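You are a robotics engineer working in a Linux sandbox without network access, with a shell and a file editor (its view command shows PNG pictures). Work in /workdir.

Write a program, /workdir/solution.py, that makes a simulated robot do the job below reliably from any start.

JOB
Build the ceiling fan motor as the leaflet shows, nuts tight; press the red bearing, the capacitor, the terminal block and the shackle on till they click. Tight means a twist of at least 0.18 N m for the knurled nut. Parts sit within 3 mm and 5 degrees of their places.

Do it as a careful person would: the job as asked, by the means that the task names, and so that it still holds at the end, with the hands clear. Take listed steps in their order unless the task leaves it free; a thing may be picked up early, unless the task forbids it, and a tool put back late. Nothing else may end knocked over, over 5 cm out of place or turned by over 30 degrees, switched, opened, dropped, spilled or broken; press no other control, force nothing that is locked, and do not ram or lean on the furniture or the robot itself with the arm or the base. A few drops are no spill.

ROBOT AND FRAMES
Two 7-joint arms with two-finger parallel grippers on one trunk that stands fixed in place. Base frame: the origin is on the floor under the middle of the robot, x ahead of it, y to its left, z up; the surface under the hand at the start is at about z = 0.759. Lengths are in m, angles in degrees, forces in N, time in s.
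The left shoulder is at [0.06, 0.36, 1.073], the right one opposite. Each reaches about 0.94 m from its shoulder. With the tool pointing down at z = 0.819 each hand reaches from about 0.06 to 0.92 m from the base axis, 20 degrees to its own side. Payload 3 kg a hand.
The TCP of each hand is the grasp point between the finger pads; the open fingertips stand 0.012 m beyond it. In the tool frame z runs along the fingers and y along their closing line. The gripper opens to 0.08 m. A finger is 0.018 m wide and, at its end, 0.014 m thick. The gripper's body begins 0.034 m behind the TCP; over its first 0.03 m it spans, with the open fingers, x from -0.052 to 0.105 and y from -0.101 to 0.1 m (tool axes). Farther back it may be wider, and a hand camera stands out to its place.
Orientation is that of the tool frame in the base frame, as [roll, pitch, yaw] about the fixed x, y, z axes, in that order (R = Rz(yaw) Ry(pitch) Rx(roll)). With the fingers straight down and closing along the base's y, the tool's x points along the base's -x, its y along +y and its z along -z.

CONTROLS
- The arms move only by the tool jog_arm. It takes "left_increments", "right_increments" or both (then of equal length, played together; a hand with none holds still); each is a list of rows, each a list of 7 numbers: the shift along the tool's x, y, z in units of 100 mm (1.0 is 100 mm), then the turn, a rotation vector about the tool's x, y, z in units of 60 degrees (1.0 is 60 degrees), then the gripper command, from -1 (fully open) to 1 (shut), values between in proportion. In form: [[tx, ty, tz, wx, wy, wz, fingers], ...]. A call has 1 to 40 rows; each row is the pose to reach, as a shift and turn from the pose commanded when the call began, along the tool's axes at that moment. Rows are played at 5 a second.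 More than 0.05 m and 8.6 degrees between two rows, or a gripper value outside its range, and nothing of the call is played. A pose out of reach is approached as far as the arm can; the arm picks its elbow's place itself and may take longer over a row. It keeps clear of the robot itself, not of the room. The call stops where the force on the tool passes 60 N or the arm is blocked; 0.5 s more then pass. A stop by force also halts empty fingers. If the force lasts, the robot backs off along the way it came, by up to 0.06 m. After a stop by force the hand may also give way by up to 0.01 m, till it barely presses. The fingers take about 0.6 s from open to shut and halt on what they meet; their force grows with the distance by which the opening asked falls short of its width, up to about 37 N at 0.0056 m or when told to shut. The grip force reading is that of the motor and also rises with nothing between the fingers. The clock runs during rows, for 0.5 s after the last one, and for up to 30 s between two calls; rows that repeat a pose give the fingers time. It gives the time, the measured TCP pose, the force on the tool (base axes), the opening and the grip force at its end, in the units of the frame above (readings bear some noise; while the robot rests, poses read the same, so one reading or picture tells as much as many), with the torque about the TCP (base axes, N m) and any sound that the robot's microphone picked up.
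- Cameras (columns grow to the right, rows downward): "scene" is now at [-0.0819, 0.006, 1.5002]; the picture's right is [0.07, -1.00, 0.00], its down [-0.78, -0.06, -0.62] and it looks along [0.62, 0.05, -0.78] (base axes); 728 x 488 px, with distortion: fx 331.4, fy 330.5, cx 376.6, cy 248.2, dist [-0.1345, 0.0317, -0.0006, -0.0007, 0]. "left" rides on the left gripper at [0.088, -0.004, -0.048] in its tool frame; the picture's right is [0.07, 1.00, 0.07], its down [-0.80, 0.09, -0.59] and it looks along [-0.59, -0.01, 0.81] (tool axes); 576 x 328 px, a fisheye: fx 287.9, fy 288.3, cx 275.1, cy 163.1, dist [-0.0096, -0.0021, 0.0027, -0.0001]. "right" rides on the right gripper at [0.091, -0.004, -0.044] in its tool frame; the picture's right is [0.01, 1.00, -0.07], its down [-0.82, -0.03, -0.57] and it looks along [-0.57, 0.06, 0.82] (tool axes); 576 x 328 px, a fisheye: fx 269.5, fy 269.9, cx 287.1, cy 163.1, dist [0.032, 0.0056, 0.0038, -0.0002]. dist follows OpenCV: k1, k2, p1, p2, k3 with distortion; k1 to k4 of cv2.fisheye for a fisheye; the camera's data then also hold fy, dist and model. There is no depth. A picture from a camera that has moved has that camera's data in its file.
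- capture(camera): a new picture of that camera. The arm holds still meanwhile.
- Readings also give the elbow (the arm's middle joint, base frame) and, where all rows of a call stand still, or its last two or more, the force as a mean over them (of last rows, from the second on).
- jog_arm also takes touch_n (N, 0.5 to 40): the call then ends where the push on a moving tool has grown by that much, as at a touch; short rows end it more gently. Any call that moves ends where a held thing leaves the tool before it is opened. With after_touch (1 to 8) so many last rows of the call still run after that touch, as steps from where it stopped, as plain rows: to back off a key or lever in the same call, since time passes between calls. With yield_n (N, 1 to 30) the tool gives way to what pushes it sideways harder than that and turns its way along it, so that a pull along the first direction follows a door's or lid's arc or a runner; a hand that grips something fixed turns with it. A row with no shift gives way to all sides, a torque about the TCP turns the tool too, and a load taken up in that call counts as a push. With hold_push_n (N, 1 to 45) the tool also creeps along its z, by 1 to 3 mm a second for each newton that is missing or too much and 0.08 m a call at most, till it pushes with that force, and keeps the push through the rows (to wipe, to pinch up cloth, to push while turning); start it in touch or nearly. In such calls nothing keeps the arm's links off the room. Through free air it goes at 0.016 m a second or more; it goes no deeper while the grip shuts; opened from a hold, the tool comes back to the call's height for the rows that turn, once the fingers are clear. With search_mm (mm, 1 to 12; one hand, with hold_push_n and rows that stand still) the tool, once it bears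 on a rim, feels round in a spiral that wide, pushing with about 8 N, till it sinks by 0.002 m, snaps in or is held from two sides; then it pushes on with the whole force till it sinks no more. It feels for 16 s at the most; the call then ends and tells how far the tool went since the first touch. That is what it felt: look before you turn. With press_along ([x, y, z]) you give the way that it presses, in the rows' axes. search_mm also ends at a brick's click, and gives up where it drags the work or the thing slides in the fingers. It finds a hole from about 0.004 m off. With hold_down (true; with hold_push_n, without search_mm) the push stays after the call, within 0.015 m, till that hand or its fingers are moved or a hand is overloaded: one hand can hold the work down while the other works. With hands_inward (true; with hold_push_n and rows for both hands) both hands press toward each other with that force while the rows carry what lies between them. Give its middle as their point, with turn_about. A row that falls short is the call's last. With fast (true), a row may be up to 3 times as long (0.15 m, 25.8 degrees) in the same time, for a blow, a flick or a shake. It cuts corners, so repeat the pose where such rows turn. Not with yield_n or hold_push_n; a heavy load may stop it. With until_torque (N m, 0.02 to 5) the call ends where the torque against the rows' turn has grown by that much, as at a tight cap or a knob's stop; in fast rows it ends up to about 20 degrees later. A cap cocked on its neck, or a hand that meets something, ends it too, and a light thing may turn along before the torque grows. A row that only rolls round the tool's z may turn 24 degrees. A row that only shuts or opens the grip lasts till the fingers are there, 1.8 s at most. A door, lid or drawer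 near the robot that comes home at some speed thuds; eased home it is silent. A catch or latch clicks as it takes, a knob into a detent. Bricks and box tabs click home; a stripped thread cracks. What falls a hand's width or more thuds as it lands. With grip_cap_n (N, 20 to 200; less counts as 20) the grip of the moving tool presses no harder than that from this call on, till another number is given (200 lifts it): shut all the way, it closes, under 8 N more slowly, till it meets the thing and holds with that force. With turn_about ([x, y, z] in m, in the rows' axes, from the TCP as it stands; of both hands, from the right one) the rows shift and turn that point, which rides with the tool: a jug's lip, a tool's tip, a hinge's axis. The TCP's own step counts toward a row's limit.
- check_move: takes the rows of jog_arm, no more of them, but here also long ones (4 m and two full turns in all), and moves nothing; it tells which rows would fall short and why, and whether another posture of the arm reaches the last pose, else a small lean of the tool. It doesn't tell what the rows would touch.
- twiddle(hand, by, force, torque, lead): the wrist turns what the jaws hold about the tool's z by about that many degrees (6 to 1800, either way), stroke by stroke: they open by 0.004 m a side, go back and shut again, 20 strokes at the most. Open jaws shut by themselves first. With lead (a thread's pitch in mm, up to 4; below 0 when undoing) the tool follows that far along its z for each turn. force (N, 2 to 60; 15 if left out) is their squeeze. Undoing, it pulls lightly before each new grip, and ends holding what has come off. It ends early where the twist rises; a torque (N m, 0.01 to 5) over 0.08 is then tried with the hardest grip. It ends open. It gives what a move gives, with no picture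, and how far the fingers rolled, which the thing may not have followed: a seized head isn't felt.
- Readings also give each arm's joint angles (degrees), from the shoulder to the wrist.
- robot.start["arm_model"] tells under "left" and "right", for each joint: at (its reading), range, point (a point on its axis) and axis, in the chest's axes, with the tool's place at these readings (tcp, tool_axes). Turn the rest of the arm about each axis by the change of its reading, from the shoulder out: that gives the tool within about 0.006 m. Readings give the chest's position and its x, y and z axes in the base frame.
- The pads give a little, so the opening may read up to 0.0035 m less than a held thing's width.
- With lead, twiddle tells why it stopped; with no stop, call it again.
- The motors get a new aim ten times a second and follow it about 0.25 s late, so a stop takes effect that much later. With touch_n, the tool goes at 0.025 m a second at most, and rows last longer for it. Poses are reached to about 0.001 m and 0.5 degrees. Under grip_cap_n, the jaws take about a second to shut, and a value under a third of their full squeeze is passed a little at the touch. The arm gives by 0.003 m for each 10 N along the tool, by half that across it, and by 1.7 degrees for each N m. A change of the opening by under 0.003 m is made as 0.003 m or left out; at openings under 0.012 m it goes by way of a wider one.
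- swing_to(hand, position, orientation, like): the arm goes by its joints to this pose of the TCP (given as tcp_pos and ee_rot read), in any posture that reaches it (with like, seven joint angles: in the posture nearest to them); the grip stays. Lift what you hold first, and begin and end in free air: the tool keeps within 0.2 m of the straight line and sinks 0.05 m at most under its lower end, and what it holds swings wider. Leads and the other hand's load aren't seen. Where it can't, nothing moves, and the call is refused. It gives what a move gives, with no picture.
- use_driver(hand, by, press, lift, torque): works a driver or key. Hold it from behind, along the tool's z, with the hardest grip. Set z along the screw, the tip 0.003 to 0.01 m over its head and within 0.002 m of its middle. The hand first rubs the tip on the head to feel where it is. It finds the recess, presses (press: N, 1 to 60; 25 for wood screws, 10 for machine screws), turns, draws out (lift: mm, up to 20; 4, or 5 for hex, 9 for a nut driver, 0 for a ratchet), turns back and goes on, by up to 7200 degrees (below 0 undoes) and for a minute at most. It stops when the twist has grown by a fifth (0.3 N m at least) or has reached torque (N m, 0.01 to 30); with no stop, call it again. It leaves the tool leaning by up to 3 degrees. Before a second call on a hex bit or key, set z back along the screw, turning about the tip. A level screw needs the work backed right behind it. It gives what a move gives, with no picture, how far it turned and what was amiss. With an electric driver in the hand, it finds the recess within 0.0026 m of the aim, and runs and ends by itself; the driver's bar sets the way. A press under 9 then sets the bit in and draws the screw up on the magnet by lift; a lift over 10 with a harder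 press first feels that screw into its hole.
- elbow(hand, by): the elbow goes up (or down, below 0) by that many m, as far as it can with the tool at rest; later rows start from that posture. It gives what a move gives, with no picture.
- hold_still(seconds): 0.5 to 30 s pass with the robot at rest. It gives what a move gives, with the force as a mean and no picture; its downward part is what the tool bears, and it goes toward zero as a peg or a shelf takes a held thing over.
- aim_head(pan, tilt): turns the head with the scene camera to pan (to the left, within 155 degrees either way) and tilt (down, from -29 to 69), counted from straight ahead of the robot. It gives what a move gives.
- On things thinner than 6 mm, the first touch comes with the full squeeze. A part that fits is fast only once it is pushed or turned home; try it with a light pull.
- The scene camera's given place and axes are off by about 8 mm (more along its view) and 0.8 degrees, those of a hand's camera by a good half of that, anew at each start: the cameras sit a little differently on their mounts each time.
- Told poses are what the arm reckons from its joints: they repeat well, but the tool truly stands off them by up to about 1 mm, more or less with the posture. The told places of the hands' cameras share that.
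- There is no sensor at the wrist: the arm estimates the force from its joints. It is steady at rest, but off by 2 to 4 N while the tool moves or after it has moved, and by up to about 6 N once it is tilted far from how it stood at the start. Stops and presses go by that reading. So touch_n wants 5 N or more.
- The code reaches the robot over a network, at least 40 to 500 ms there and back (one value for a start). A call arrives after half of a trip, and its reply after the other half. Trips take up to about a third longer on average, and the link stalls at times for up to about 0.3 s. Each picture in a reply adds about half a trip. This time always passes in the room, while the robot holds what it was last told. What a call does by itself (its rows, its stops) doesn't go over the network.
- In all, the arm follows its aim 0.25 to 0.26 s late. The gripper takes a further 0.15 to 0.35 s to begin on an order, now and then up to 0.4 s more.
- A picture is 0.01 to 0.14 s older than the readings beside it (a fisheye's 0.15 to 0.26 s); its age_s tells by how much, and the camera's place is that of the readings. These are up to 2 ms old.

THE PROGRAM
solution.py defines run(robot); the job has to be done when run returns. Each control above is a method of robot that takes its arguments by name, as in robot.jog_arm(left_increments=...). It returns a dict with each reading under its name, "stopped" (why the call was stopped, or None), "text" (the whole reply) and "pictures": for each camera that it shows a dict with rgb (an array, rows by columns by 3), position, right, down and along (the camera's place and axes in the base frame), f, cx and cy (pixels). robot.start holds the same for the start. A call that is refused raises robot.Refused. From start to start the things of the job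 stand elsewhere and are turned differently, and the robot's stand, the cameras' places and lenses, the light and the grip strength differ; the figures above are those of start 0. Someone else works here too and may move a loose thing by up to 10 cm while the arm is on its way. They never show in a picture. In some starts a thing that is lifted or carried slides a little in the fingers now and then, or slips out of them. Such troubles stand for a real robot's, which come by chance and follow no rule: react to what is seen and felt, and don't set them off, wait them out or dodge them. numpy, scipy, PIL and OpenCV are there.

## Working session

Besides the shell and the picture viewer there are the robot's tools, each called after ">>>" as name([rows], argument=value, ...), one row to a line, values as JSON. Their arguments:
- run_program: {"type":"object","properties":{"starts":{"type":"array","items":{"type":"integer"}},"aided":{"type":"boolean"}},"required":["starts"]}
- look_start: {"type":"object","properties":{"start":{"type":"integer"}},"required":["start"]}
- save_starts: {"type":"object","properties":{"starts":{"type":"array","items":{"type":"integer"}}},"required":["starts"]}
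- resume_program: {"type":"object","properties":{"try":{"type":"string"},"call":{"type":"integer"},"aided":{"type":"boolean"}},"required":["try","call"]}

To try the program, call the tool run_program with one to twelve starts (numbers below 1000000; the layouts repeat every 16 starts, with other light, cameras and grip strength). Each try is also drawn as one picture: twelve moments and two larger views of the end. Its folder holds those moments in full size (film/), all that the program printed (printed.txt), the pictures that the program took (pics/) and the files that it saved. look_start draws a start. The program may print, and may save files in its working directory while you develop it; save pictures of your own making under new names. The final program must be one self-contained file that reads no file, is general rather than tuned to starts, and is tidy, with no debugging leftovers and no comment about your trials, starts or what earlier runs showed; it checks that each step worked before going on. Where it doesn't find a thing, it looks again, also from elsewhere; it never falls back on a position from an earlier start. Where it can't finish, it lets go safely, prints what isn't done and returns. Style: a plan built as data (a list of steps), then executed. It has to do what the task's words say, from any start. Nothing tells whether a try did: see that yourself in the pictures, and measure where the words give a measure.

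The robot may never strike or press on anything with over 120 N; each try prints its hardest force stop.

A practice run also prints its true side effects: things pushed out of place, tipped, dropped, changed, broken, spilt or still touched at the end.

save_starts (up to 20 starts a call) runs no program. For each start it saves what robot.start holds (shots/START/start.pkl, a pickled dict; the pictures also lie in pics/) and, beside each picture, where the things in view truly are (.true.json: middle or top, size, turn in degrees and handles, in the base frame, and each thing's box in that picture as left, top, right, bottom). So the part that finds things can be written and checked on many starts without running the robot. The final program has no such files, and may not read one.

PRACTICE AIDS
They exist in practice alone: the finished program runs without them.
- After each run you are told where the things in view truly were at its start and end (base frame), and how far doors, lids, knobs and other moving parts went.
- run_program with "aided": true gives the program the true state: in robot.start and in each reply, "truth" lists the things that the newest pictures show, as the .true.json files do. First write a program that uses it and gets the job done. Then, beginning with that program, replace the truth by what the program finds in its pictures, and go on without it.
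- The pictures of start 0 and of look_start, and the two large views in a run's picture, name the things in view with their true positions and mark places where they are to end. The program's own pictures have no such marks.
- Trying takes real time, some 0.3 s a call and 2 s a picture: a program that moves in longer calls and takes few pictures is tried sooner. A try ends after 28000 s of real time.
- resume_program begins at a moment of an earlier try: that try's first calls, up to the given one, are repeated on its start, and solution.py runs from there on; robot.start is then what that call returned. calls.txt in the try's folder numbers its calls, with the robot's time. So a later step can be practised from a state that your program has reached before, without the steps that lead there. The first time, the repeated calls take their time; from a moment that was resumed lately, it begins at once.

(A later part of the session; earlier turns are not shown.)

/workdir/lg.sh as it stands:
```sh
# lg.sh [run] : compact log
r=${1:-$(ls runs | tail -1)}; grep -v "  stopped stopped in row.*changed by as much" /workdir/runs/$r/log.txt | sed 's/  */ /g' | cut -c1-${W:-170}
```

>>> run_program(starts=[33,34,35,36,37,38,39,40,41,42,44,45], aided=true)

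```text
start 33: the program ran to its end; ended at 2038 s after 1215 calls; force stops 0; side effects: none; picture: runs/041_start33/film.png
truly, at the start (base frame, m): rotor ring middle [0.698, -0.165, 0.777], turned -92.0 degrees; rewound stator middle [0.696, -0.336, 0.829], turned -92.0 degrees; brass spacer middle [0.577, -0.224, 0.774], turned -92.0 degrees; blue sealed bearing middle [0.578, -0.169, 0.774], turned -92.0 degrees; upper motor cover middle [0.59, 0.433, 0.788], turned -87.0 degrees; red fibre washer middle [0.681, 0.268, 0.779], turned -178.0 degrees; red fibre washer middle [0.688, 0.225, 0.779], turned -171.0 degrees; red fibre washer middle [0.637, 0.265, 0.779], turned -178.0 degrees; red fibre washer middle [0.635, 0.223, 0.779], turned -22.0 degrees; black nylon collar middle [0.469, -0.348, 0.776], turned -173.0 degrees; capacitor carrier middle [0.505, -0.162, 0.787], turned -92.0 degrees; red sealed bearing middle [0.58, -0.109, 0.774], turned -92.0 degrees; knurled nut middle [0.456, 0.184, 0.771], turned -115.0 degrees; knurled nut middle [0.584, 0.214, 0.781], turned 22.0 degrees; knurled nut middle [0.583, 0.273, 0.781], turned -131.0 degrees; knurled nut middle [0.518, 0.203, 0.781], turned 24.0 degrees
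truly, at the end (base frame, m): rewound stator middle [0.59, 0.052, 0.847], turned -94.0 degrees; upper motor cover middle [0.589, 0.052, 0.832], turned -93.0 degrees; red fibre washer middle [0.651, -0.016, 0.82], turned 162.0 degrees; red fibre washer middle [0.528, 0.12, 0.82], turned 146.0 degrees; red fibre washer middle [0.521, -0.009, 0.82], turned -140.0 degrees; red fibre washer middle [0.658, 0.113, 0.819], turned 6.0 degrees; black nylon collar middle [0.59, 0.052, 0.857], turned -170.0 degrees; capacitor carrier middle [0.59, 0.053, 0.875], turned -94.0 degrees; knurled nut middle [0.528, 0.12, 0.832], turned 167.0 degrees; knurled nut middle [0.658, 0.113, 0.832], turned -74.0 degrees; knurled nut middle [0.521, -0.01, 0.832], turned -135.0 degrees; knurled nut middle [0.651, -0.017, 0.832], turned -60.0 degrees; can capacitor middle [0.588, 0.017, 0.892], turned -57.0 degrees; terminal block middle [0.592, 0.091, 0.878], turned -93.0 degrees; hanging shackle middle [0.59, 0.052, 0.915], turned -93.0 degrees; wound stator middle [0.836, 0.412, 0.901], turned 130.0 degrees
The motor is built.
sounds 153:snap 1019:snap 1097:snap 1176:snap | notes ['178:SLID 0.80 (0.0 0.0 0.5) 0.00 0.80', '629:SLID 0.60 (0.0 0.0 0.5) 0.00 0.55', '992:SLID 0.74 (0.0 0.0 0.5) 0.00 0.72'] | maxF 32 pics 220 cpu 152

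start 34: the program ran to its end; ended at 2393 s after 1503 calls; force stops 1, the hardest at 64 N; side effects: none; picture: runs/041_start34/film.png
truly, at the start (base frame, m): rotor ring middle [0.644, -0.185, 0.776], turned -86.0 degrees; rewound stator middle [0.658, -0.355, 0.828], turned -86.0 degrees; brass spacer middle [0.528, -0.255, 0.773], turned -86.0 degrees; blue sealed bearing middle [0.524, -0.2, 0.773], turned -86.0 degrees; upper motor cover middle [0.479, 0.397, 0.787], turned 138.0 degrees; red fibre washer middle [0.579, 0.251, 0.777], turned 27.0 degrees; red fibre washer middle [0.59, 0.204, 0.777], turned 157.0 degrees; red fibre washer middle [0.535, 0.247, 0.777], turned -175.0 degrees; red fibre washer middle [0.539, 0.202, 0.777], turned -175.0 degrees; black nylon collar middle [0.446, -0.352, 0.775], turned -88.0 degrees; capacitor carrier middle [0.451, -0.2, 0.786], turned -86.0 degrees; red sealed bearing middle [0.521, -0.14, 0.773], turned -86.0 degrees; knurled nut middle [0.475, 0.215, 0.779], turned 100.0 degrees; knurled nut middle [0.377, 0.045, 0.77], turned -76.0 degrees; knurled nut middle [0.413, 0.23, 0.779], turned -124.0 degrees; knurled nut middle [0.394, 0.178, 0.779], turned 98.0 degrees
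truly, at the end (base frame, m): rewound stator middle [0.512, 0.019, 0.846], turned -95.0 degrees; upper motor cover middle [0.512, 0.019, 0.831], turned 85.0 degrees; red fibre washer middle [0.582, 0.079, 0.819], turned 54.0 degrees; red fibre washer middle [0.572, -0.051, 0.819], turned 99.0 degrees; red fibre washer middle [0.443, -0.041, 0.819], turned -130.0 degrees; red fibre washer middle [0.452, 0.089, 0.818], turned 143.0 degrees; black nylon collar middle [0.446, -0.352, 0.775], turned -88.0 degrees; capacitor carrier middle [0.451, -0.2, 0.786], turned -86.0 degrees; knurled nut middle [0.573, -0.051, 0.832], turned -2.0 degrees; knurled nut middle [0.452, 0.089, 0.831], turned -110.0 degrees; knurled nut middle [0.443, -0.041, 0.832], turned -128.0 degrees; knurled nut middle [0.582, 0.079, 0.831], turned 74.0 degrees; can capacitor middle [0.508, -0.543, 0.772], turned -87.0 degrees; terminal block middle [0.435, -0.462, 0.774], turned 28.0 degrees; hanging shackle middle [0.564, -0.454, 0.778], turned 149.0 degrees; wound stator middle [0.726, 0.403, 0.9], turned 135.0 degrees
press in the red bearing: the red bearing did not go in
press in the red bearing: the red bearing did not go in
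press in the red bearing: the red bearing did not go in
press in the red bearing: the red bearing did not go in
put on nut 2: the nut did not go in
tighten the nuts: the fingers lost a nut
tighten the nuts: the fingers do not get round a nut
tighten the nuts: the fingers do not get round a nut
tighten the nuts: the fingers do not get round a nut
tighten the nuts: the fingers do not get round a nut
Not done: tighten the nuts; slide on the collar; slide on the carrier; press on the terminal block; press on the capacitor; set the carrier straight; press on the shackle; see that the carrier is still straight
sounds 480:snap | notes ['452:SLID 0.82 (0.0 0.0 2.5) 0.00 0.54', '781:SLID 0.55 (0.0 0.0 0.5) 0.00 0.53', '1205:motor not seen 0.19', '1252:NOTE stroke stopped in row 25 (right han', '1328:motor not seen 0.20', '1367:motor not seen 0.20'] | maxF 61 pics 218 cpu 158

start 35: the program ran to its end; ended at 885 s after 547 calls; force stops 0; side effects: none; picture: runs/041_start35/film.png
truly, at the start (base frame, m): rotor ring middle [0.589, -0.202, 0.769], turned -87.0 degrees; rewound stator middle [0.601, -0.373, 0.821], turned -87.0 degrees; brass spacer middle [0.472, -0.272, 0.767], turned -87.0 degrees; blue sealed bearing middle [0.469, -0.217, 0.766], turned -87.0 degrees; upper motor cover middle [0.425, 0.361, 0.781], turned 157.0 degrees; red fibre washer middle [0.54, 0.214, 0.771], turned 180.0 degrees; red fibre washer middle [0.542, 0.168, 0.771], turned 177.0 degrees; red fibre washer middle [0.489, 0.216, 0.771], turned -9.0 degrees; red fibre washer middle [0.491, 0.167, 0.771], turned 180.0 degrees; black nylon collar middle [0.348, -0.41, 0.764], turned 162.0 degrees; capacitor carrier middle [0.396, -0.216, 0.78], turned -87.0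 degrees; red sealed bearing middle [0.466, -0.157, 0.766], turned -87.0 degrees; knurled nut middle [0.416, 0.196, 0.773], turned -62.0 degrees; knurled nut middle [0.319, 0.11, 0.764], turned -59.0 degrees; knurled nut middle [0.319, 0.204, 0.773], turned -155.0 degrees; knurled nut middle [0.356, 0.143, 0.773], turned 31.0 degrees
truly, at the end (base frame, m): rewound stator middle [0.462, 0.003, 0.84], turned -87.0 degrees; upper motor cover middle [0.462, 0.004, 0.824], turned -177.0 degrees; red fibre washer middle [0.524, 0.142, 0.763], turned 128.0 degrees; red fibre washer middle [0.523, 0.072, 0.812], turned -175.0 degrees; red fibre washer middle [0.53, -0.058, 0.812], turned -41.0 degrees; red fibre washer middle [0.394, 0.065, 0.812], turned 138.0 degrees; black nylon collar middle [0.348, -0.41, 0.764], turned 162.0 degrees; capacitor carrier middle [0.396, -0.216, 0.78], turned -87.0 degrees; knurled nut middle [0.416, 0.196, 0.773], turned -62.0 degrees; knurled nut middle [0.319, 0.11, 0.764], turned -59.0 degrees; knurled nut middle [0.319, 0.204, 0.773], turned -155.0 degrees; knurled nut middle [0.356, 0.143, 0.773], turned 31.0 degrees; can capacitor middle [0.414, -0.356, 0.775], turned 80.0 degrees; terminal block middle [0.422, -0.428, 0.771], turned 36.0 degrees; hanging shackle middle [0.503, -0.344, 0.774], turned -58.0 degrees; wound stator middle [0.675, 0.385, 0.894], turned 135.0 degrees
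put on washer 4: the left arm did not get through (stopped in row 11 (left hand): the held thing left the tool; the commanded pose is now the measured one)
put on washer 4: there is no way to grip the washer
put on washer 4: there is no way to grip the washer
put on washer 4: there is no way to grip the washer
put on washer 4: there is no way to grip the washer
Not done: put on washer 4; put on nut 1; put on nut 2; put on nut 3; put on nut 4; tighten the nuts; slide on the collar; slide on the carrier; press on the terminal block; press on the capacitor; set the carrier straight; press on the shackle; see that the carrier is still straight
sounds 156:snap 494:thud | notes [] | maxF 20 pics 121 cpu 114

start 36: the program ran to its end; ended at 2449 s after 1303 calls; force stops 0; side effects: none; picture: runs/041_start36/film.png
truly, at the start (base frame, m): rotor ring middle [0.59, -0.154, 0.776], turned -91.0 degrees; rewound stator middle [0.59, -0.325, 0.828], turned -91.0 degrees; brass spacer middle [0.469, -0.214, 0.773], turned -91.0 degrees; blue sealed bearing middle [0.47, -0.159, 0.773], turned -91.0 degrees; upper motor cover middle [0.469, 0.43, 0.787], turned 66.0 degrees; red fibre washer middle [0.568, 0.255, 0.778], turned 179.0 degrees; red fibre washer middle [0.567, 0.206, 0.778], turned 179.0 degrees; red fibre washer middle [0.521, 0.259, 0.778], turned 167.0 degrees; red fibre washer middle [0.524, 0.204, 0.778], turned -15.0 degrees; black nylon collar middle [0.426, -0.297, 0.775], turned -26.0 degrees; capacitor carrier middle [0.397, -0.153, 0.786], turned -91.0 degrees; red sealed bearing middle [0.471, -0.099, 0.773], turned -91.0 degrees; knurled nut middle [0.444, 0.259, 0.78], turned -102.0 degrees; knurled nut middle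 [0.471, 0.19, 0.78], turned 110.0 degrees; knurled nut middle [0.348, 0.129, 0.77], turned -99.0 degrees; knurled nut middle [0.402, 0.243, 0.78], turned 107.0 degrees
truly, at the end (base frame, m): rewound stator middle [0.479, 0.06, 0.846], turned -92.0 degrees; upper motor cover middle [0.479, 0.06, 0.83], turned 89.0 degrees; red fibre washer middle [0.413, -0.003, 0.818], turned 15.0 degrees; red fibre washer middle [0.543, -0.006, 0.818], turned 129.0 degrees; red fibre washer middle [0.546, 0.124, 0.818], turned -13.0 degrees; capacitor carrier middle [0.48, 0.06, 0.874], turned -91.0 degrees; knurled nut middle [0.413, -0.003, 0.831], turned -134.0 degrees; knurled nut middle [0.416, 0.127, 0.831], turned 92.0 degrees; knurled nut middle [0.543, -0.006, 0.831], turned -171.0 degrees; knurled nut middle [0.546, 0.124, 0.831], turned 12.0 degrees; can capacitor middle [0.479, 0.025, 0.892], turned 51.0 degrees; terminal block middle [0.48, 0.098, 0.877], turned 89.0 degrees; hanging shackle middle [0.479, 0.06, 0.914], turned -91.0 degrees; wound stator middle [0.722, 0.425, 0.9], turned 130.0 degrees; motor parts board middle [0.514, -0.235, 0.772], turned -91.0 degrees; left start button middle [0.649, 0.589, 0.769], slid to -0.0 (shut 0.0, open 0.004)
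truly, parts that move: left start button slides from 0 (shut) to 4 (open) mm: -0 at the start, -0 to -0 on the way, -0 at the end
The motor is built.
sounds 157:snap 1109:snap 1181:snap 1280:snap | notes ['182:SLID 0.76 (0.0 0.0 3.0) 0.00 0.49', '409:SLID 0.58 (-0.5 0.0 1.9) 0.00 0.35', '445:SLID 0.57 (0.0 0.0 0.5) 0.00 0.53', '664:SLID 0.61 (-0.1 0.0 0.5) 0.00 0.59'] | maxF 43 pics 230 cpu 166

start 37: the program ran to its end; ended at 2731 s after 1407 calls; force stops 0; side effects: none; picture: runs/041_start37/film.png
truly, at the start (base frame, m): rotor ring middle [0.674, -0.283, 0.768], turned -90.0 degrees; rewound stator middle [0.676, -0.454, 0.82], turned -90.0 degrees; brass spacer middle [0.554, -0.345, 0.765], turned -90.0 degrees; blue sealed bearing middle [0.554, -0.29, 0.765], turned -90.0 degrees; upper motor cover middle [0.547, 0.272, 0.778], turned 56.0 degrees; red fibre washer middle [0.657, 0.14, 0.768], turned -166.0 degrees; red fibre washer middle [0.657, 0.094, 0.768], turned -166.0 degrees; red fibre washer middle [0.604, 0.136, 0.768], turned -173.0 degrees; red fibre washer middle [0.615, 0.093, 0.768], turned -3.0 degrees; black nylon collar middle [0.498, -0.508, 0.767], turned -103.0 degrees; capacitor carrier middle [0.481, -0.285, 0.778], turned -90.0 degrees; red sealed bearing middle [0.554, -0.23, 0.765], turned -90.0 degrees; knurled nut middle [0.538, 0.129, 0.771], turned -110.0 degrees; knurled nut middle [0.431, 0.051, 0.762], turned 91.0 degrees; knurled nut middle [0.425, 0.13, 0.762], turned 76.0 degrees; knurled nut middle [0.427, -0.033, 0.762], turned 93.0 degrees
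truly, at the end (base frame, m): rewound stator middle [0.558, -0.069, 0.838], turned -92.0 degrees; upper motor cover middle [0.557, -0.069, 0.823], turned -1.0 degrees; red fibre washer middle [0.621, -0.135, 0.81], turned 138.0 degrees; red fibre washer middle [0.623, -0.005, 0.811], turned -117.0 degrees; red fibre washer middle [0.493, -0.003, 0.811], turned 135.0 degrees; red fibre washer middle [0.491, -0.133, 0.811], turned 44.0 degrees; black nylon collar middle [0.558, -0.069, 0.849], turned -112.0 degrees; capacitor carrier middle [0.558, -0.069, 0.866], turned -90.0 degrees; knurled nut middle [0.622, -0.136, 0.823], turned 167.0 degrees; knurled nut middle [0.493, -0.004, 0.823], turned 91.0 degrees; knurled nut middle [0.623, -0.005, 0.823], turned 19.0 degrees; knurled nut middle [0.491, -0.134, 0.823], turned 23.0 degrees; can capacitor middle [0.557, -0.104, 0.884], turned -104.0 degrees; terminal block middle [0.558, -0.031, 0.869], turned -90.0 degrees; hanging shackle middle [0.558, -0.069, 0.906], turned 90.0 degrees; wound stator middle [0.796, 0.298, 0.892], turned 131.0 degrees
slide on the collar: the right arm did not get through (stopped in row 6 (right hand): the held thing left the tool; the commanded pose is now the measured one)
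press on the shackle: the shackle would not come to lie right
The motor is built.
sounds 158:snap 1087:snap 1153:snap 1384:snap | notes ['381:SLID 0.79 (-4.3 0.0 4.2) 0.00 0.15', '1356:SLID 0.78 (0.0 0.0 0.5) 0.00 0.76'] | maxF 39 pics 255 cpu 170

start 38: the program ran to its end; ended at 2662 s after 1296 calls; force stops 0; side effects: none; picture: runs/041_start38/film.png
truly, at the start (base frame, m): rotor ring middle [0.56, -0.183, 0.774], turned -85.0 degrees; rewound stator middle [0.579, -0.353, 0.826], turned -85.0 degrees; brass spacer middle [0.447, -0.257, 0.772], turned -85.0 degrees; blue sealed bearing middle [0.441, -0.202, 0.771], turned -85.0 degrees; upper motor cover middle [0.343, 0.379, 0.785], turned 120.0 degrees; red fibre washer middle [0.484, 0.224, 0.775], turned 166.0 degrees; red fibre washer middle [0.49, 0.177, 0.775], turned -13.0 degrees; red fibre washer middle [0.444, 0.218, 0.775], turned -175.0 degrees; red fibre washer middle [0.45, 0.171, 0.775], turned 17.0 degrees; black nylon collar middle [0.327, -0.316, 0.771], turned 7.0 degrees; capacitor carrier middle [0.368, -0.204, 0.785], turned -85.0 degrees; red sealed bearing middle [0.436, -0.142, 0.771], turned -85.0 degrees; knurled nut middle [0.27, 0.22, 0.769], turned 117.0 degrees; knurled nut middle [0.368, 0.239, 0.778], turned 91.0 degrees; knurled nut middle [0.288, 0.026, 0.769], turned 180.0 degrees; knurled nut middle [0.312, 0.171, 0.778], turned -163.0 degrees
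truly, at the end (base frame, m): rewound stator middle [0.426, 0.019, 0.845], turned -84.0 degrees; upper motor cover middle [0.426, 0.018, 0.829], turned 95.0 degrees; red fibre washer middle [0.496, -0.041, 0.817], turned 133.0 degrees; red fibre washer middle [0.484, 0.089, 0.817], turned -14.0 degrees; red fibre washer middle [0.355, 0.077, 0.817], turned 133.0 degrees; black nylon collar middle [0.426, 0.019, 0.855], turned 11.0 degrees; capacitor carrier middle [0.426, 0.019, 0.872], turned -86.0 degrees; knurled nut middle [0.484, 0.089, 0.829], turned 42.0 degrees; knurled nut middle [0.496, -0.04, 0.829], turned 76.0 degrees; knurled nut middle [0.366, -0.052, 0.829], turned 63.0 degrees; knurled nut middle [0.355, 0.078, 0.829], turned 121.0 degrees; can capacitor middle [0.428, -0.016, 0.89], turned -111.0 degrees; terminal block middle [0.423, 0.057, 0.875], turned 95.0 degrees; hanging shackle middle [0.426, 0.019, 0.912], turned -85.0 degrees; wound stator middle [0.625, 0.407, 0.898], turned 137.0 degrees; motor parts board middle [0.492, -0.273, 0.771], turned -85.0 degrees
The motor is built.
sounds 162:snap 1100:snap 1172:snap 1273:snap | notes ['451:SLID 0.55 (0.0 0.0 0.5) 0.00 0.54', '1006:SLID 0.67 (-0.1 0.0 0.5) 0.00 0.66', '1147:SLID 0.87 (-0.1 0.0 0.5) 0.00 0.85'] | maxF 35 pics 228 cpu 158

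start 39: the program ran to its end; ended at 2174 s after 1332 calls; force stops 0; side effects: none; picture: runs/041_start39/film.png
truly, at the start (base frame, m): rotor ring middle [0.555, -0.267, 0.767], turned -93.0 degrees; rewound stator middle [0.551, -0.438, 0.819], turned -93.0 degrees; brass spacer middle [0.433, -0.325, 0.765], turned -93.0 degrees; blue sealed bearing middle [0.435, -0.27, 0.764], turned -93.0 degrees; upper motor cover middle [0.434, 0.312, 0.779], turned 158.0 degrees; red fibre washer middle [0.519, 0.158, 0.769], turned -23.0 degrees; red fibre washer middle [0.516, 0.111, 0.769], turned -156.0 degrees; red fibre washer middle [0.48, 0.164, 0.769], turned 175.0 degrees; red fibre washer middle [0.476, 0.118, 0.769], turned 175.0 degrees; black nylon collar middle [0.324, -0.468, 0.766], turned -120.0 degrees; capacitor carrier middle [0.362, -0.262, 0.778], turned -93.0 degrees; red sealed bearing middle [0.438, -0.21, 0.764], turned -93.0 degrees; knurled nut middle [0.395, 0.17, 0.771], turned -49.0 degrees; knurled nut middle [0.404, 0.123, 0.771], turned 113.0 degrees; knurled nut middle [0.332, 0.188, 0.771], turned -41.0 degrees; knurled nut middle [0.321, 0.112, 0.771], turned -112.0 degrees
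truly, at the end (base frame, m): rewound stator middle [0.45, -0.05, 0.838], turned -93.0 degrees; upper motor cover middle [0.45, -0.049, 0.822], turned 177.0 degrees; red fibre washer middle [0.519, 0.012, 0.81], turned -155.0 degrees; red fibre washer middle [0.511, -0.118, 0.81], turned 142.0 degrees; red fibre washer middle [0.382, -0.111, 0.81], turned -147.0 degrees; red fibre washer middle [0.389, 0.019, 0.81], turned 133.0 degrees; black nylon collar middle [0.451, -0.049, 0.848], turned -121.0 degrees; capacitor carrier middle [0.451, -0.049, 0.865], turned -93.0 degrees; knurled nut middle [0.382, -0.111, 0.823], turned -100.0 degrees; knurled nut middle [0.519, 0.012, 0.822], turned 32.0 degrees; knurled nut middle [0.389, 0.019, 0.822], turned -125.0 degrees; knurled nut middle [0.512, -0.118, 0.823], turned -111.0 degrees; can capacitor middle [0.449, -0.086, 0.883], turned -109.0 degrees; terminal block middle [0.453, -0.012, 0.868], turned -93.0 degrees; hanging shackle middle [0.45, -0.05, 0.905], turned 88.0 degrees; wound stator middle [0.7, 0.308, 0.892], turned 129.0 degrees
press on the shackle: the shackle would not come to lie right
The motor is built.
sounds 154:snap 1050:snap 1104:snap 1309:snap | notes ['179:SLID 0.85 (0.0 0.0 0.5) 0.00 0.82', '494:SLID 0.55 (0.0 0.0 1.0) 0.00 0.50', '657:SLID 0.68 (0.0 0.0 0.5) 0.00 0.64'] | maxF 20 pics 244 cpu 170

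start 40: the program ran to its end; ended at 2242 s after 1342 calls; force stops 1, the hardest at 60 N; side effects: none; picture: runs/041_start40/film.png
truly, at the start (base frame, m): rotor ring middle [0.549, -0.151, 0.771], turned -91.0 degrees; rewound stator middle [0.551, -0.322, 0.823], turned -91.0 degrees; brass spacer middle [0.429, -0.213, 0.768], turned -91.0 degrees; blue sealed bearing middle [0.429, -0.158, 0.768], turned -91.0 degrees; upper motor cover middle [0.447, 0.432, 0.782], turned -113.0 degrees; red fibre washer middle [0.521, 0.258, 0.772], turned 173.0 degrees; red fibre washer middle [0.516, 0.211, 0.772], turned -171.0 degrees; red fibre washer middle [0.479, 0.26, 0.772], turned 173.0 degrees; red fibre washer middle [0.475, 0.22, 0.772], turned 2.0 degrees; black nylon collar middle [0.313, -0.292, 0.77], turned -11.0 degrees; capacitor carrier middle [0.356, -0.153, 0.781], turned -91.0 degrees; red sealed bearing middle [0.43, -0.098, 0.768], turned -91.0 degrees; knurled nut middle [0.307, 0.215, 0.765], turned 98.0 degrees; knurled nut middle [0.384, 0.224, 0.774], turned -155.0 degrees; knurled nut middle [0.299, 0.098, 0.765], turned -27.0 degrees; knurled nut middle [0.341, 0.211, 0.774], turned -11.0 degrees
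truly, at the end (base frame, m): rewound stator middle [0.435, 0.062, 0.841], turned -98.0 degrees; upper motor cover middle [0.435, 0.061, 0.825], turned -97.0 degrees; red fibre washer middle [0.378, 0.133, 0.813], turned 127.0 degrees; red fibre washer middle [0.492, -0.011, 0.813], turned 146.0 degrees; red fibre washer middle [0.362, 0.005, 0.813], turned -161.0 degrees; red fibre washer middle [0.508, 0.119, 0.813], turned -8.0 degrees; capacitor carrier middle [0.435, 0.062, 0.869], turned -98.0 degrees; knurled nut middle [0.363, 0.005, 0.826], turned 30.0 degrees; knurled nut middle [0.378, 0.134, 0.826], turned -142.0 degrees; knurled nut middle [0.492, -0.011, 0.826], turned -122.0 degrees; knurled nut middle [0.508, 0.118, 0.826], turned -90.0 degrees; can capacitor middle [0.431, 0.027, 0.887], turned 54.0 degrees; terminal block middle [0.44, 0.1, 0.872], turned 83.0 degrees; hanging shackle middle [0.435, 0.062, 0.909], turned 84.0 degrees; wound stator middle [0.674, 0.429, 0.895], turned 131.0 degrees; motor parts board middle [0.473, -0.234, 0.767], turned -91.0 degrees
press on the terminal block: the fingers missed the terminal block
The motor is built.
sounds 160:snap 1145:snap 1228:snap 1320:snap | notes ['195:SLID 0.84 (0.0 0.0 0.5) 0.00 0.82', '262:SLID 0.72 (-0.1 0.0 0.5) 0.00 0.70', '457:SLID 0.56 (0.0 0.0 0.5) 0.00 0.55', '695:SLID 0.59 (-0.1 0.0 0.5) 0.00 0.57', '877:motor not seen 0.18', '883:motor not seen 0.19', '909:motor not seen 0.19', '1115:SLID 0.55 (0.4 0.0 0.0) -4.46 0.49'] | maxF 40 pics 243 cpu 166

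start 41: the program ran to its end; ended at 2229 s after 1333 calls; force stops 0; side effects: none; picture: runs/041_start41/film.png
truly, at the start (base frame, m): rotor ring middle [0.598, -0.232, 0.785], turned -96.0 degrees; rewound stator middle [0.584, -0.403, 0.837], turned -96.0 degrees; brass spacer middle [0.472, -0.283, 0.783], turned -96.0 degrees; blue sealed bearing middle [0.478, -0.228, 0.782], turned -96.0 degrees; upper motor cover middle [0.56, 0.339, 0.797], turned -144.0 degrees; red fibre washer middle [0.626, 0.172, 0.787], turned 141.0 degrees; red fibre washer middle [0.614, 0.126, 0.787], turned 145.0 degrees; red fibre washer middle [0.576, 0.178, 0.787], turned -177.0 degrees; red fibre washer middle [0.572, 0.133, 0.787], turned -179.0 degrees; black nylon collar middle [0.449, -0.461, 0.784], turned 114.0 degrees; capacitor carrier middle [0.406, -0.216, 0.796], turned -96.0 degrees; red sealed bearing middle [0.484, -0.168, 0.782], turned -96.0 degrees; knurled nut middle [0.519, 0.196, 0.789], turned -10.0 degrees; knurled nut middle [0.502, 0.143, 0.789], turned -22.0 degrees; knurled nut middle [0.424, 0.225, 0.789], turned 74.0 degrees; knurled nut middle [0.379, 0.049, 0.78], turned 178.0 degrees
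truly, at the end (base frame, m): rewound stator middle [0.507, -0.009, 0.856], turned -100.0 degrees; upper motor cover middle [0.507, -0.01, 0.84], turned -102.0 degrees; red fibre washer middle [0.556, -0.087, 0.828], turned 104.0 degrees; red fibre washer middle [0.584, 0.041, 0.828], turned 148.0 degrees; red fibre washer middle [0.457, 0.068, 0.828], turned 138.0 degrees; red fibre washer middle [0.429, -0.06, 0.828], turned -135.0 degrees; black nylon collar middle [0.507, -0.01, 0.866], turned 119.0 degrees; capacitor carrier middle [0.507, -0.009, 0.884], turned -88.0 degrees; knurled nut middle [0.43, -0.06, 0.84], turned -61.0 degrees; knurled nut middle [0.584, 0.041, 0.84], turned -96.0 degrees; knurled nut middle [0.557, -0.087, 0.84], turned 68.0 degrees; knurled nut middle [0.457, 0.068, 0.84], turned 87.0 degrees; can capacitor middle [0.544, -0.165, 0.791], turned 81.0 degrees; terminal block middle [0.505, 0.029, 0.885], turned -88.0 degrees; hanging shackle middle [0.398, -0.433, 0.79], turned -143.0 degrees; wound stator middle [0.776, 0.334, 0.909], turned 125.0 degrees
press on the capacitor: the capacitor is not home
press on the capacitor: the capacitor is not home
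press on the capacitor: the capacitor is not home
press on the capacitor: the capacitor is not home
press on the capacitor: the right arm did not get through (stopped in row 19 (right hand): the held thing left the tool; the commanded pose is now the measured one)
Not done: press on the capacitor; set the carrier straight; press on the shackle; see that the carrier is still straight
sounds 155:snap 1052:snap | notes ['107:NOTE swing off (1.3 -0.0 -1.1 0.0 -0.1 0', '180:SLID 0.72 (0.0 0.1 12.0) 0.00 0.50', '518:SLID 0.64 (0.0 0.1 0.5) 0.00 0.64', '1158:SLID 0.90 (0.0 0.0 0.5) 0.00 0.89'] | maxF 38 pics 245 cpu 178

start 42: the program ran to its end; ended at 2590 s after 1336 calls; force stops 0; side effects: none; picture: runs/041_start42/film.png
truly, at the start (base frame, m): rotor ring middle [0.551, -0.125, 0.785], turned -84.0 degrees; rewound stator middle [0.572, -0.295, 0.837], turned -84.0 degrees; brass spacer middle [0.438, -0.2, 0.783], turned -84.0 degrees; blue sealed bearing middle [0.433, -0.145, 0.782], turned -84.0 degrees; upper motor cover middle [0.36, 0.443, 0.797], turned 87.0 degrees; red fibre washer middle [0.484, 0.284, 0.787], turned 173.0 degrees; red fibre washer middle [0.482, 0.236, 0.787], turned 4.0 degrees; red fibre washer middle [0.437, 0.275, 0.787], turned 165.0 degrees; red fibre washer middle [0.439, 0.226, 0.787], turned -179.0 degrees; black nylon collar middle [0.375, -0.339, 0.784], turned 12.0 degrees; capacitor carrier middle [0.359, -0.148, 0.796], turned -84.0 degrees; red sealed bearing middle [0.426, -0.086, 0.782], turned -84.0 degrees; knurled nut middle [0.339, 0.279, 0.789], turned -12.0 degrees; knurled nut middle [0.374, 0.233, 0.789], turned -30.0 degrees; knurled nut middle [0.256, 0.257, 0.78], turned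 47.0 degrees; knurled nut middle [0.317, 0.211, 0.789], turned 117.0 degrees
truly, at the end (base frame, m): rewound stator middle [0.413, 0.074, 0.856], turned -83.0 degrees; upper motor cover middle [0.413, 0.074, 0.84], turned 93.0 degrees; red fibre washer middle [0.482, 0.014, 0.828], turned 105.0 degrees; red fibre washer middle [0.343, 0.134, 0.828], turned 123.0 degrees; red fibre washer middle [0.353, 0.004, 0.828], turned 36.0 degrees; capacitor carrier middle [0.414, 0.075, 0.883], turned -87.0 degrees; knurled nut middle [0.353, 0.004, 0.84], turned -54.0 degrees; knurled nut middle [0.474, 0.143, 0.84], turned -106.0 degrees; knurled nut middle [0.483, 0.013, 0.84], turned 16.0 degrees; knurled nut middle [0.344, 0.134, 0.84], turned 20.0 degrees; can capacitor middle [0.415, 0.039, 0.902], turned 61.0 degrees; terminal block middle [0.412, 0.113, 0.887], turned -86.0 degrees; hanging shackle middle [0.413, 0.074, 0.923], turned 95.0 degrees; wound stator middle [0.609, 0.466, 0.91], turned 137.0 degrees; motor parts board middle [0.485, -0.215, 0.782], turned -84.0 degrees; left start button middle [0.516, 0.619, 0.779], slid to -0.0 (shut 0.0, open 0.004)
truly, parts that move: left start button slides from 0 (shut) to 4 (open) mm: -0 at the start, -0 to -0 on the way, -0 at the end
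tighten the nuts: the fingers do not get round a nut
tighten the nuts: the fingers do not get round a nut
The motor is built.
sounds 156:snap 1164:snap 1235:snap 1313:snap | notes ['545:SLID 0.60 (0.4 0.0 0.0) -4.46 0.60', '630:SLID 0.62 (-0.1 0.0 0.5) 0.00 0.54', '666:SLID 0.64 (-0.1 0.0 0.5) 0.00 0.62'] | maxF 58 pics 243 cpu 174

start 44: the program ran to its end; ended at 2241 s after 1346 calls; force stops 0; side effects: none; picture: runs/041_start44/film.png
truly, at the start (base frame, m): rotor ring middle [0.54, -0.202, 0.784], turned -91.0 degrees; rewound stator middle [0.541, -0.373, 0.836], turned -91.0 degrees; brass spacer middle [0.419, -0.263, 0.782], turned -91.0 degrees; blue sealed bearing middle [0.42, -0.208, 0.781], turned -91.0 degrees; upper motor cover middle [0.406, 0.404, 0.795], turned -130.0 degrees; red fibre washer middle [0.527, 0.232, 0.785], turned 29.0 degrees; red fibre washer middle [0.526, 0.184, 0.785], turned 179.0 degrees; red fibre washer middle [0.475, 0.231, 0.785], turned 179.0 degrees; red fibre washer middle [0.476, 0.184, 0.785], turned -170.0 degrees; black nylon collar middle [0.371, -0.465, 0.779], turned -165.0 degrees; capacitor carrier middle [0.347, -0.202, 0.795], turned -91.0 degrees; red sealed bearing middle [0.421, -0.148, 0.781], turned -91.0 degrees; knurled nut middle [0.4, 0.25, 0.788], turned 72.0 degrees; knurled nut middle [0.418, 0.175, 0.788], turned 77.0 degrees; knurled nut middle [0.303, 0.172, 0.788], turned -74.0 degrees; knurled nut middle [0.342, 0.257, 0.788], turned 53.0 degrees
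truly, at the end (base frame, m): rewound stator middle [0.429, 0.015, 0.855], turned -88.0 degrees; upper motor cover middle [0.429, 0.015, 0.839], turned -179.0 degrees; red fibre washer middle [0.495, -0.05, 0.827], turned 10.0 degrees; red fibre washer middle [0.363, 0.079, 0.827], turned -32.0 degrees; red fibre washer middle [0.494, 0.081, 0.827], turned -147.0 degrees; red fibre washer middle [0.365, -0.051, 0.827], turned -147.0 degrees; black nylon collar middle [0.371, -0.465, 0.779], turned -165.0 degrees; capacitor carrier middle [0.347, -0.202, 0.795], turned -91.0 degrees; knurled nut middle [0.364, -0.051, 0.839], turned 32.0 degrees; knurled nut middle [0.363, 0.079, 0.839], turned 60.0 degrees; knurled nut middle [0.494, -0.049, 0.839], turned -149.0 degrees; knurled nut middle [0.493, 0.081, 0.839], turned -22.0 degrees; can capacitor middle [0.328, -0.342, 0.79], turned 13.0 degrees; terminal block middle [0.378, -0.338, 0.786], turned 79.0 degrees; hanging shackle middle [0.432, -0.357, 0.789], turned 167.0 degrees; wound stator middle [0.669, 0.378, 0.908], turned 130.0 degrees
tighten the nuts: the fingers do not get round a nut
tighten the nuts: the fingers do not get round a nut
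tighten the nuts: the fingers do not get round a nut
tighten the nuts: the fingers do not get round a nut
tighten the nuts: the fingers do not get round a nut
Not done: tighten the nuts; slide on the collar; slide on the carrier; press on the terminal block; press on the capacitor; set the carrier straight; press on the shackle; see that the carrier is still straight
sounds 162:snap | notes ['247:missing blue bearing [np.float64(0.00196', '459:SLID 0.45 (-0.3 0.0 1.0) 0.00 0.39', '698:SLID 0.57 (-0.1 0.0 0.5) 0.00 0.54'] | maxF 22 pics 223 cpu 167

start 45: the program ran to its end; ended at 766 s after 533 calls; force stops 0; side effects: none; picture: runs/041_start45/film.png
truly, at the start (base frame, m): rotor ring middle [0.564, -0.187, 0.78], turned -87.0 degrees; rewound stator middle [0.576, -0.358, 0.832], turned -87.0 degrees; brass spacer middle [0.447, -0.256, 0.778], turned -87.0 degrees; blue sealed bearing middle [0.445, -0.201, 0.777], turned -87.0 degrees; upper motor cover middle [0.4, 0.368, 0.791], turned -82.0 degrees; red fibre washer middle [0.509, 0.232, 0.78], turned 179.0 degrees; red fibre washer middle [0.511, 0.189, 0.78], turned -19.0 degrees; red fibre washer middle [0.464, 0.229, 0.78], turned -8.0 degrees; red fibre washer middle [0.457, 0.187, 0.78], turned -29.0 degrees; black nylon collar middle [0.47, -0.433, 0.779], turned -144.0 degrees; capacitor carrier middle [0.372, -0.2, 0.791], turned -87.0 degrees; red sealed bearing middle [0.442, -0.141, 0.777], turned -87.0 degrees; knurled nut middle [0.392, 0.222, 0.783], turned -108.0 degrees; knurled nut middle [0.298, 0.102, 0.775], turned 172.0 degrees; knurled nut middle [0.314, 0.234, 0.783], turned -177.0 degrees; knurled nut middle [0.305, 0.02, 0.775], turned 102.0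 degrees
truly, at the end (base frame, m): rotor ring middle [0.439, 0.02, 0.815], turned -87.0 degrees; rewound stator middle [0.44, 0.02, 0.851], turned -85.0 degrees; upper motor cover middle [0.44, 0.019, 0.859], turned -85.0 degrees; red fibre washer middle [0.509, 0.232, 0.78], turned 179.0 degrees; red fibre washer middle [0.511, 0.189, 0.78], turned -19.0 degrees; red fibre washer middle [0.464, 0.229, 0.78], turned -8.0 degrees; red fibre washer middle [0.457, 0.187, 0.78], turned -29.0 degrees; black nylon collar middle [0.47, -0.433, 0.779], turned -144.0 degrees; capacitor carrier middle [0.371, -0.2, 0.791], turned -87.0 degrees; knurled nut middle [0.392, 0.222, 0.783], turned -108.0 degrees; knurled nut middle [0.298, 0.102, 0.775], turned 172.0 degrees; knurled nut middle [0.314, 0.234, 0.783], turned -177.0 degrees; knurled nut middle [0.305, 0.02, 0.775], turned 102.0 degrees; can capacitor middle [0.438, -0.388, 0.786], turned 74.0 degrees; terminal block middle [0.361, -0.356, 0.782], turned -170.0 degrees; hanging shackle middle [0.337, -0.399, 0.785], turned 82.0 degrees
put on the upper cover: the upper cover is not home
put on the upper cover: the motor is not to be seen
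put on the upper cover: the motor is not to be seen
put on the upper cover: the motor is not to be seen
put on the upper cover: the motor is not to be seen
Not done: put on the upper cover; put on washer 1; put on washer 2; put on washer 3; put on washer 4; put on nut 1; put on nut 2; put on nut 3; put on nut 4; tighten the nuts; slide on the collar; slide on the carrier; press on the terminal block; press on the capacitor; set the carrier straight; press on the shackle; see that the carrier is still straight
sounds 167:snap | notes ['192:SLID 0.83 (0.0 0.0 0.5) 0.00 0.82', '413:motor not seen 0.00', '429:motor not seen 0.00', '435:motor not seen 0.06', '441:motor not seen 0.00', '457:motor not seen 0.00', '463:motor not seen 0.05', '469:motor not seen 0.00', '485:motor not seen 0.00', '491:motor not seen 0.05', '497:motor not seen 0.00', '513:motor not seen 0.00'] | maxF 57 pics 117 cpu 106
```

```bash
cd /workdir; cp -r src src_041; cp final.py final_041.py; for s in 34 44 42; do echo "== $s"; awk '/==== done 15 /{f=1;next} /==== done 16 /{f=0} f' runs/041_start$s/log.txt | sed 's/  */ /g; s/TRUE d/T/; s/the force on the tool//; s/(the readings.*one//' | cut -c1-150 | head -36; done
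```

```text
== 34
1186 1703 p180 motor 0.42 0.31 (515.8 18.7 807.6) 3.75
1196 1770 p180 run down 1888 -0.18 (3.8 6.2 2.1) T[1.4, 1.6, 2.3] yaw -109.0 tilt 0 z [0.82, 0.843]
1205 1780 p182 motor not seen 0.19
1212 1789 p184 motor 0.25 0.28 (516.3 16.6 807.6) 1.43
1218 1799 p186 motor 0.38 0.33 (516.5 16.9 807.6) 1.62
1233 1874 p186 run down 1888 0.17 (0.4 -3.8 0.5) T[0.3, -0.7, 2.3] yaw 0.0 tilt 0 z [0.82, 0.843]
1244 1891 p188 motor 0.27 0.41 (515.6 18.5 807.6) 0.39
1252 1939 p188 stopped stopped in row 25 (right hand):  passed its limit at 64 N  (449.4 -47.0 842.4) (0.6 0.9 4.2)
1252 1939 p188 NOTE stroke stopped in row 25 (right hand):  passed its limit at 64 N  30.30
1253 1941 p188 TROUBLE tighten the nuts the fingers lost a nut ['attempt', 'do', 'run_down']
1261 1950 p190 motor 0.34 0.45 (516.6 20.6 807.6) -0.37
1270 1971 p190 SIDEFORCE (-17.7 1.0 6.1) (445.5 -42.6 841.1)
1271 1976 p190 run down 1888 -0.19 (-13.7 -0.9 7.1) T[-0.1, 1.0, 2.3] yaw -125.0 tilt 0 z [0.821, 0.844]
1280 1988 p192 motor 0.39 0.38 (518.9 21.6 807.6) -1.21
1292 2058 p192 run down 1888 -0.07 (-6.6 -8.8 6.6) T[-1.5, 0.8, 2.3] yaw 2.0 tilt 0 z [0.82, 0.843]
1303 2073 p194 motor 0.31 0.23 (516.6 20.6 807.6) -0.42
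1315 2100 p194 run down 2242 0.24 (4.9 12.8 5.1) T[2.0, -0.1, 1.9] yaw -111.0 tilt 0 z [0.819, 0.842]
1319 2107 p194 stopped stopped in row 2 (left hand): the torque grew by the amount asked; the commanded pose is now the measured one (450.4 86.3 839.6
1319 2107 p194 tight True 2242 0.60 -0.11 24.80 T[3.0, -0.1, 1.9] yaw -111.0 tilt 0 z [0.819, 0.842]
1328 2119 p196 motor not seen 0.20
1334 2126 p198 motor 0.29 0.36 (517.8 18.2 807.6) -2.41
1340 2137 p200 motor 0.37 0.28 (517.9 17.9 807.6) -2.37
1352 2162 p200 SIDEFORCE (19.1 -7.2 -2.4) (591.2 80.6 836.8)
1352 2162 p200 run down 2242 -0.02 (19.1 -7.2 -2.4) T[-5.6, 2.8, 1.9] yaw 126.0 tilt 0 z [0.82, 0.843]
1356 2173 p200 stopped stopped in row 15 (left hand): the torque grew by the amount asked; the commanded pose is now the measured one (589.5 82.7 837.
1356 2173 p200 tight True 2242 42.50 0.12 24.80 T[-0.6, -3.2, 1.9] yaw 80.0 tilt 0 z [0.82, 0.843]
1367 2188 p202 motor not seen 0.20
1373 2196 p204 motor 0.24 0.41 (514.9 19.8 807.6) -5.67
1379 2207 p206 motor 0.51 0.52 (514.0 19.6 807.6) -5.70
1382 2213 p206 TROUBLE tighten the nuts the fingers do not get round a nut ['attempt', 'do', 'reach_round']
1392 2227 p208 motor 0.37 0.30 (514.3 17.7 807.6) -5.87
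1395 2235 p208 TROUBLE tighten the nuts the fingers do not get round a nut ['attempt', 'do', 'reach_round']
1403 2245 p210 motor 0.38 0.28 (514.6 17.8 807.6) -5.89
1414 2263 p210 run down 2242.60 -0.11 (-5.0 3.3 15.4) T[-0.6, 0.8, 1.9] yaw -114.0 tilt 0 z [0.819, 0.842]
1418 2268 p210 stopped stopped in row 2 (left hand): the torque grew by the amount asked; the commanded pose is now the measured one (459.1 90.1 841.4
1418 2268 p210 tight True 2242.60 1.20 -0.42 24.40 T[-1.6, 0.8, 1.9] yaw -113.0 tilt 0 z [0.819, 0.842]
== 44
 724 1063 p165 motor 0.38 0.39 (427.5 14.0 817.1) -0.59
 736 1133 p165 run down 1888 0.00 (1.2 0.3 0.5) T[1.1, -0.3, 0.8] yaw -166.0 tilt 0 z [0.829, 0.852]
 747 1149 p167 motor 0.33 0.25 (428.1 13.8 817.1) -0.40
 758 1216 p167 run down 1888 -0.02 (-1.1 1.1 0.7) T[-0.6, -0.4, 0.8] yaw -40.0 tilt 0 z [0.829, 0.852]
 769 1233 p169 motor 0.35 0.41 (426.5 14.1 817.1) -0.36
 783 1304 p169 run down 1888 0.02 (0.1 -1.1 2.0) T[0.0, -0.4, 0.8] yaw -26.0 tilt 0 z [0.829, 0.852]
 794 1319 p171 motor 0.33 0.23 (427.5 13.6 817.1) -0.91
 804 1388 p171 run down 1888 -0.06 (-4.7 -2.1 -0.2) T[-0.5, -0.7, 0.8] yaw -19.0 tilt 0 z [0.829, 0.852]
 815 1403 p173 motor 0.36 0.33 (427.2 14.4 817.1) -0.80
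 820 1421 p173 run down 2242 0.11 (-2.8 -3.0 3.0) T[0.7, -0.5, 0.4] yaw -149.0 tilt 0 z [0.828, 0.851]
 824 1427 p173 stopped stopped in row 2 (right hand): the torque grew by the amount asked; the commanded pose is now the measured one (491.5 -51.7 850
 824 1427 p173 tight True 2242 0.62 -0.32 25.00 T[-0.3, -0.5, 0.4] yaw -151.0 tilt 0 z [0.828, 0.851]
 835 1444 p175 motor 0.37 0.29 (427.1 14.3 817.1) -0.84
 840 1461 p175 run down 2242 0.56 (1.5 -6.5 0.0) T[-0.1, -2.4, 0.4] yaw -26.0 tilt 0 z [0.828, 0.851]
 844 1468 p175 stopped stopped in row 2 (left hand): the torque grew by the amount asked; the commanded pose is now the measured one (492.9 78.5 850.0
 844 1468 p175 tight True 2242 1.51 -0.39 25.00 T[-0.1, -2.4, 0.4] yaw -26.0 tilt 0 z [0.828, 0.851]
 855 1483 p177 motor 0.38 0.39 (425.5 13.1 817.1) -1.05
 858 1489 p177 TROUBLE tighten the nuts the fingers do not get round a nut ['attempt', 'do', 'reach_round']
 866 1499 p179 motor 0.39 0.40 (426.0 13.4 817.1) -1.04
 877 1518 p179 run down 2242.62 -0.11 (0.8 -0.5 3.7) T[1.1, -1.1, 0.4] yaw -151.0 tilt 0 z [0.828, 0.851]
 881 1523 p179 stopped stopped in row 2 (right hand): the torque grew by the amount asked; the commanded pose is now the measured one (489.3 -53.1 849
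 881 1523 p179 tight True 2242.62 0.62 -0.33 25.00 T[1.1, -1.1, 0.4] yaw -151.0 tilt 0 z [0.828, 0.851]
 892 1541 p181 motor 0.33 0.28 (426.8 14.3 817.1) -0.21
 899 1552 p181 run down 2243.51 0.00 (-0.3 0.4 4.4) T[-0.1, -0.1, 0.4] yaw -25.0 tilt 0 z [0.828, 0.851]
 903 1557 p181 stopped stopped in row 2 (left hand): the torque grew by the amount asked; the commanded pose is now the measured one (491.8 79.1 850.0
 903 1557 p181 tight True 2243.51 1.51 -0.27 25.00 T[-0.1, -0.1, 0.4] yaw -25.0 tilt 0 z [0.828, 0.851]
 914 1574 p183 motor 0.42 0.39 (425.6 14.5 817.1) 0.00
 920 1591 p183 run down 2242 0.06 (-2.5 3.1 0.5) T[0.5, 0.5, 0.4] yaw 28.0 tilt 0 z [0.828, 0.851]
 924 1597 p183 stopped stopped in row 2 (right hand): the torque grew by the amount asked; the commanded pose is now the measured one (360.4 -50.5 849
 924 1597 p183 tight True 2242 0.73 -0.12 25.00 T[0.5, 0.5, 0.4] yaw 29.0 tilt 0 z [0.828, 0.851]
 935 1613 p185 motor 0.30 0.25 (426.3 15.3 817.1) -0.99
 938 1622 p185 TROUBLE tighten the nuts the fingers do not get round a nut ['attempt', 'do', 'reach_round']
 948 1636 p187 motor 0.42 0.39 (425.9 15.6 817.1) -0.93
 952 1644 p187 run down 2243.23 0.07 (1.7 -0.4 -1.0) T[1.1, -1.5, 0.4] yaw -151.0 tilt 0 z [0.828, 0.851]
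 956 1649 p187 stopped stopped in row 2 (right hand): the torque grew by the amount asked; the commanded pose is now the measured one (490.1 -50.9 850
 956 1649 p187 tight True 2243.23 0.60 -0.23 25.00 T[1.1, -1.5, 0.4] yaw -151.0 tilt 0 z [0.828, 0.851]
== 42
 714 1240 p154 motor 0.47 0.42 (414.9 74.0 818.3) 6.75
 724 1310 p154 run down 1888 -0.18 (-1.6 -0.6 1.8) T[-0.7, 0.0, 0.7] yaw 28.0 tilt 0 z [0.83, 0.853]
 733 1324 p156 motor 0.48 0.41 (415.5 73.9 818.3) 6.83
 746 1398 p156 run down 1888 -0.20 (0.6 -0.5 1.8) T[-0.3, -0.3, 0.7] yaw -127.0 tilt 0 z [0.83, 0.853]
 757 1418 p158 motor 0.34 0.40 (413.3 74.9 818.3) 6.39
 767 1486 p158 run down 1888 -0.06 (-3.4 0.4 -1.5) T[0.1, 0.0, 0.7] yaw -100.0 tilt 0 z [0.83, 0.853]
 776 1501 p160 motor 0.43 0.44 (413.6 75.4 818.3) 5.92
 788 1573 p160 run down 1888 -0.33 (-1.1 -5.2 -0.3) T[0.0, -0.4, 0.7] yaw -42.0 tilt 0 z [0.83, 0.853]
 799 1592 p162 motor 0.46 0.40 (414.0 74.8 818.3) 5.78
 811 1623 p162 run down 2242 0.17 (1.5 4.3 5.5) T[1.2, 0.1, 0.2] yaw 39.0 tilt 0 z [0.829, 0.852]
 815 1633 p162 stopped stopped in row 11 (left hand): the torque grew by the amount asked; the commanded pose is now the measured one (342.9 133.6 850
 815 1633 p162 tight True 2242 30.20 -0.12 24.80 T[1.2, 0.1, 0.2] yaw 25.0 tilt 0 z [0.829, 0.852]
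 824 1646 p164 motor 0.45 0.36 (415.6 74.5 818.3) 5.58
 827 1654 p164 TROUBLE tighten the nuts the fingers do not get round a nut ['attempt', 'do', 'reach_round']
 835 1666 p166 motor 0.47 0.43 (415.8 74.7 818.3) 5.86
 839 1674 p166 run down 2272.20 -0.13 (-0.3 -0.1 3.6) T[-0.4, 0.2, 0.2] yaw 25.0 tilt 0 z [0.829, 0.852]
 843 1680 p166 stopped stopped in row 2 (left hand): the torque grew by the amount asked; the commanded pose is now the measured one (344.2 133.2 851.
 843 1680 p166 tight True 2272.20 1.70 -0.12 24.80 T[-0.4, 0.2, 0.2] yaw 23.0 tilt 0 z [0.829, 0.852]
 852 1694 p168 motor 0.44 0.37 (415.7 74.7 818.3) 5.53
 855 1702 p168 TROUBLE tighten the nuts the fingers do not get round a nut ['attempt', 'do', 'reach_round']
 863 1714 p170 motor 0.49 0.46 (415.7 74.8 818.3) 5.80
 874 1733 p170 run down 2273.90 -0.04 (-5.5 5.3 13.9) T[-0.4, 0.0, 0.2] yaw 24.0 tilt 0 z [0.829, 0.852]
 878 1739 p170 stopped stopped in row 3 (left hand): the torque grew by the amount asked; the commanded pose is now the measured one (346.4 132.8 851.
 878 1739 p170 tight True 2273.90 5.10 -0.19 24.80 T[-1.4, 0.0, 0.2] yaw 21.0 tilt 0 z [0.829, 0.852]
 887 1753 p172 motor 0.42 0.35 (415.3 74.3 818.3) 5.77
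 898 1781 p172 run down 2242 0.17 (6.3 -3.4 0.7) T[-0.5, -1.6, 0.2] yaw -104.0 tilt 0 z [0.829, 0.852]
 902 1790 p172 stopped stopped in row 6 (left hand): the torque grew by the amount asked; the commanded pose is now the measured one (474.2 145.5 850.
 902 1790 p172 tight True 2242 11.70 -0.32 24.80 T[0.5, -2.6, 0.2] yaw -106.0 tilt 0 z [0.829, 0.852]
 913 1810 p174 motor 0.31 0.47 (413.6 73.3 818.3) 4.83
 918 1828 p174 run down 2242 0.18 (-3.6 -0.7 1.4) T[-0.3, 1.0, 0.2] yaw -52.0 tilt 0 z [0.829, 0.852]
 922 1836 p174 stopped stopped in row 3 (right hand): the torque grew by the amount asked; the commanded pose is now the measured one (353.7 2.6 851.3
 922 1836 p174 tight True 2242 1.91 -0.15 25.40 T[-0.3, 1.0, 0.2] yaw -53.0 tilt 0 z [0.829, 0.852]
 931 1849 p176 motor 0.40 0.41 (413.3 74.1 818.3) 4.17
 938 1873 p176 run down 2242 0.44 (0.4 -5.8 0.0) T[0.1, -1.0, 0.2] yaw 16.0 tilt 0 z [0.829, 0.852]
 942 1882 p176 stopped stopped in row 3 (right hand): the torque grew by the amount asked; the commanded pose is now the measured one (482.5 13.9 851.
 942 1882 p176 tight True 2242 7.10 -0.27 24.80 T[0.1, -1.0, 0.2] yaw 15.0 tilt 0 z [0.829, 0.852]
```

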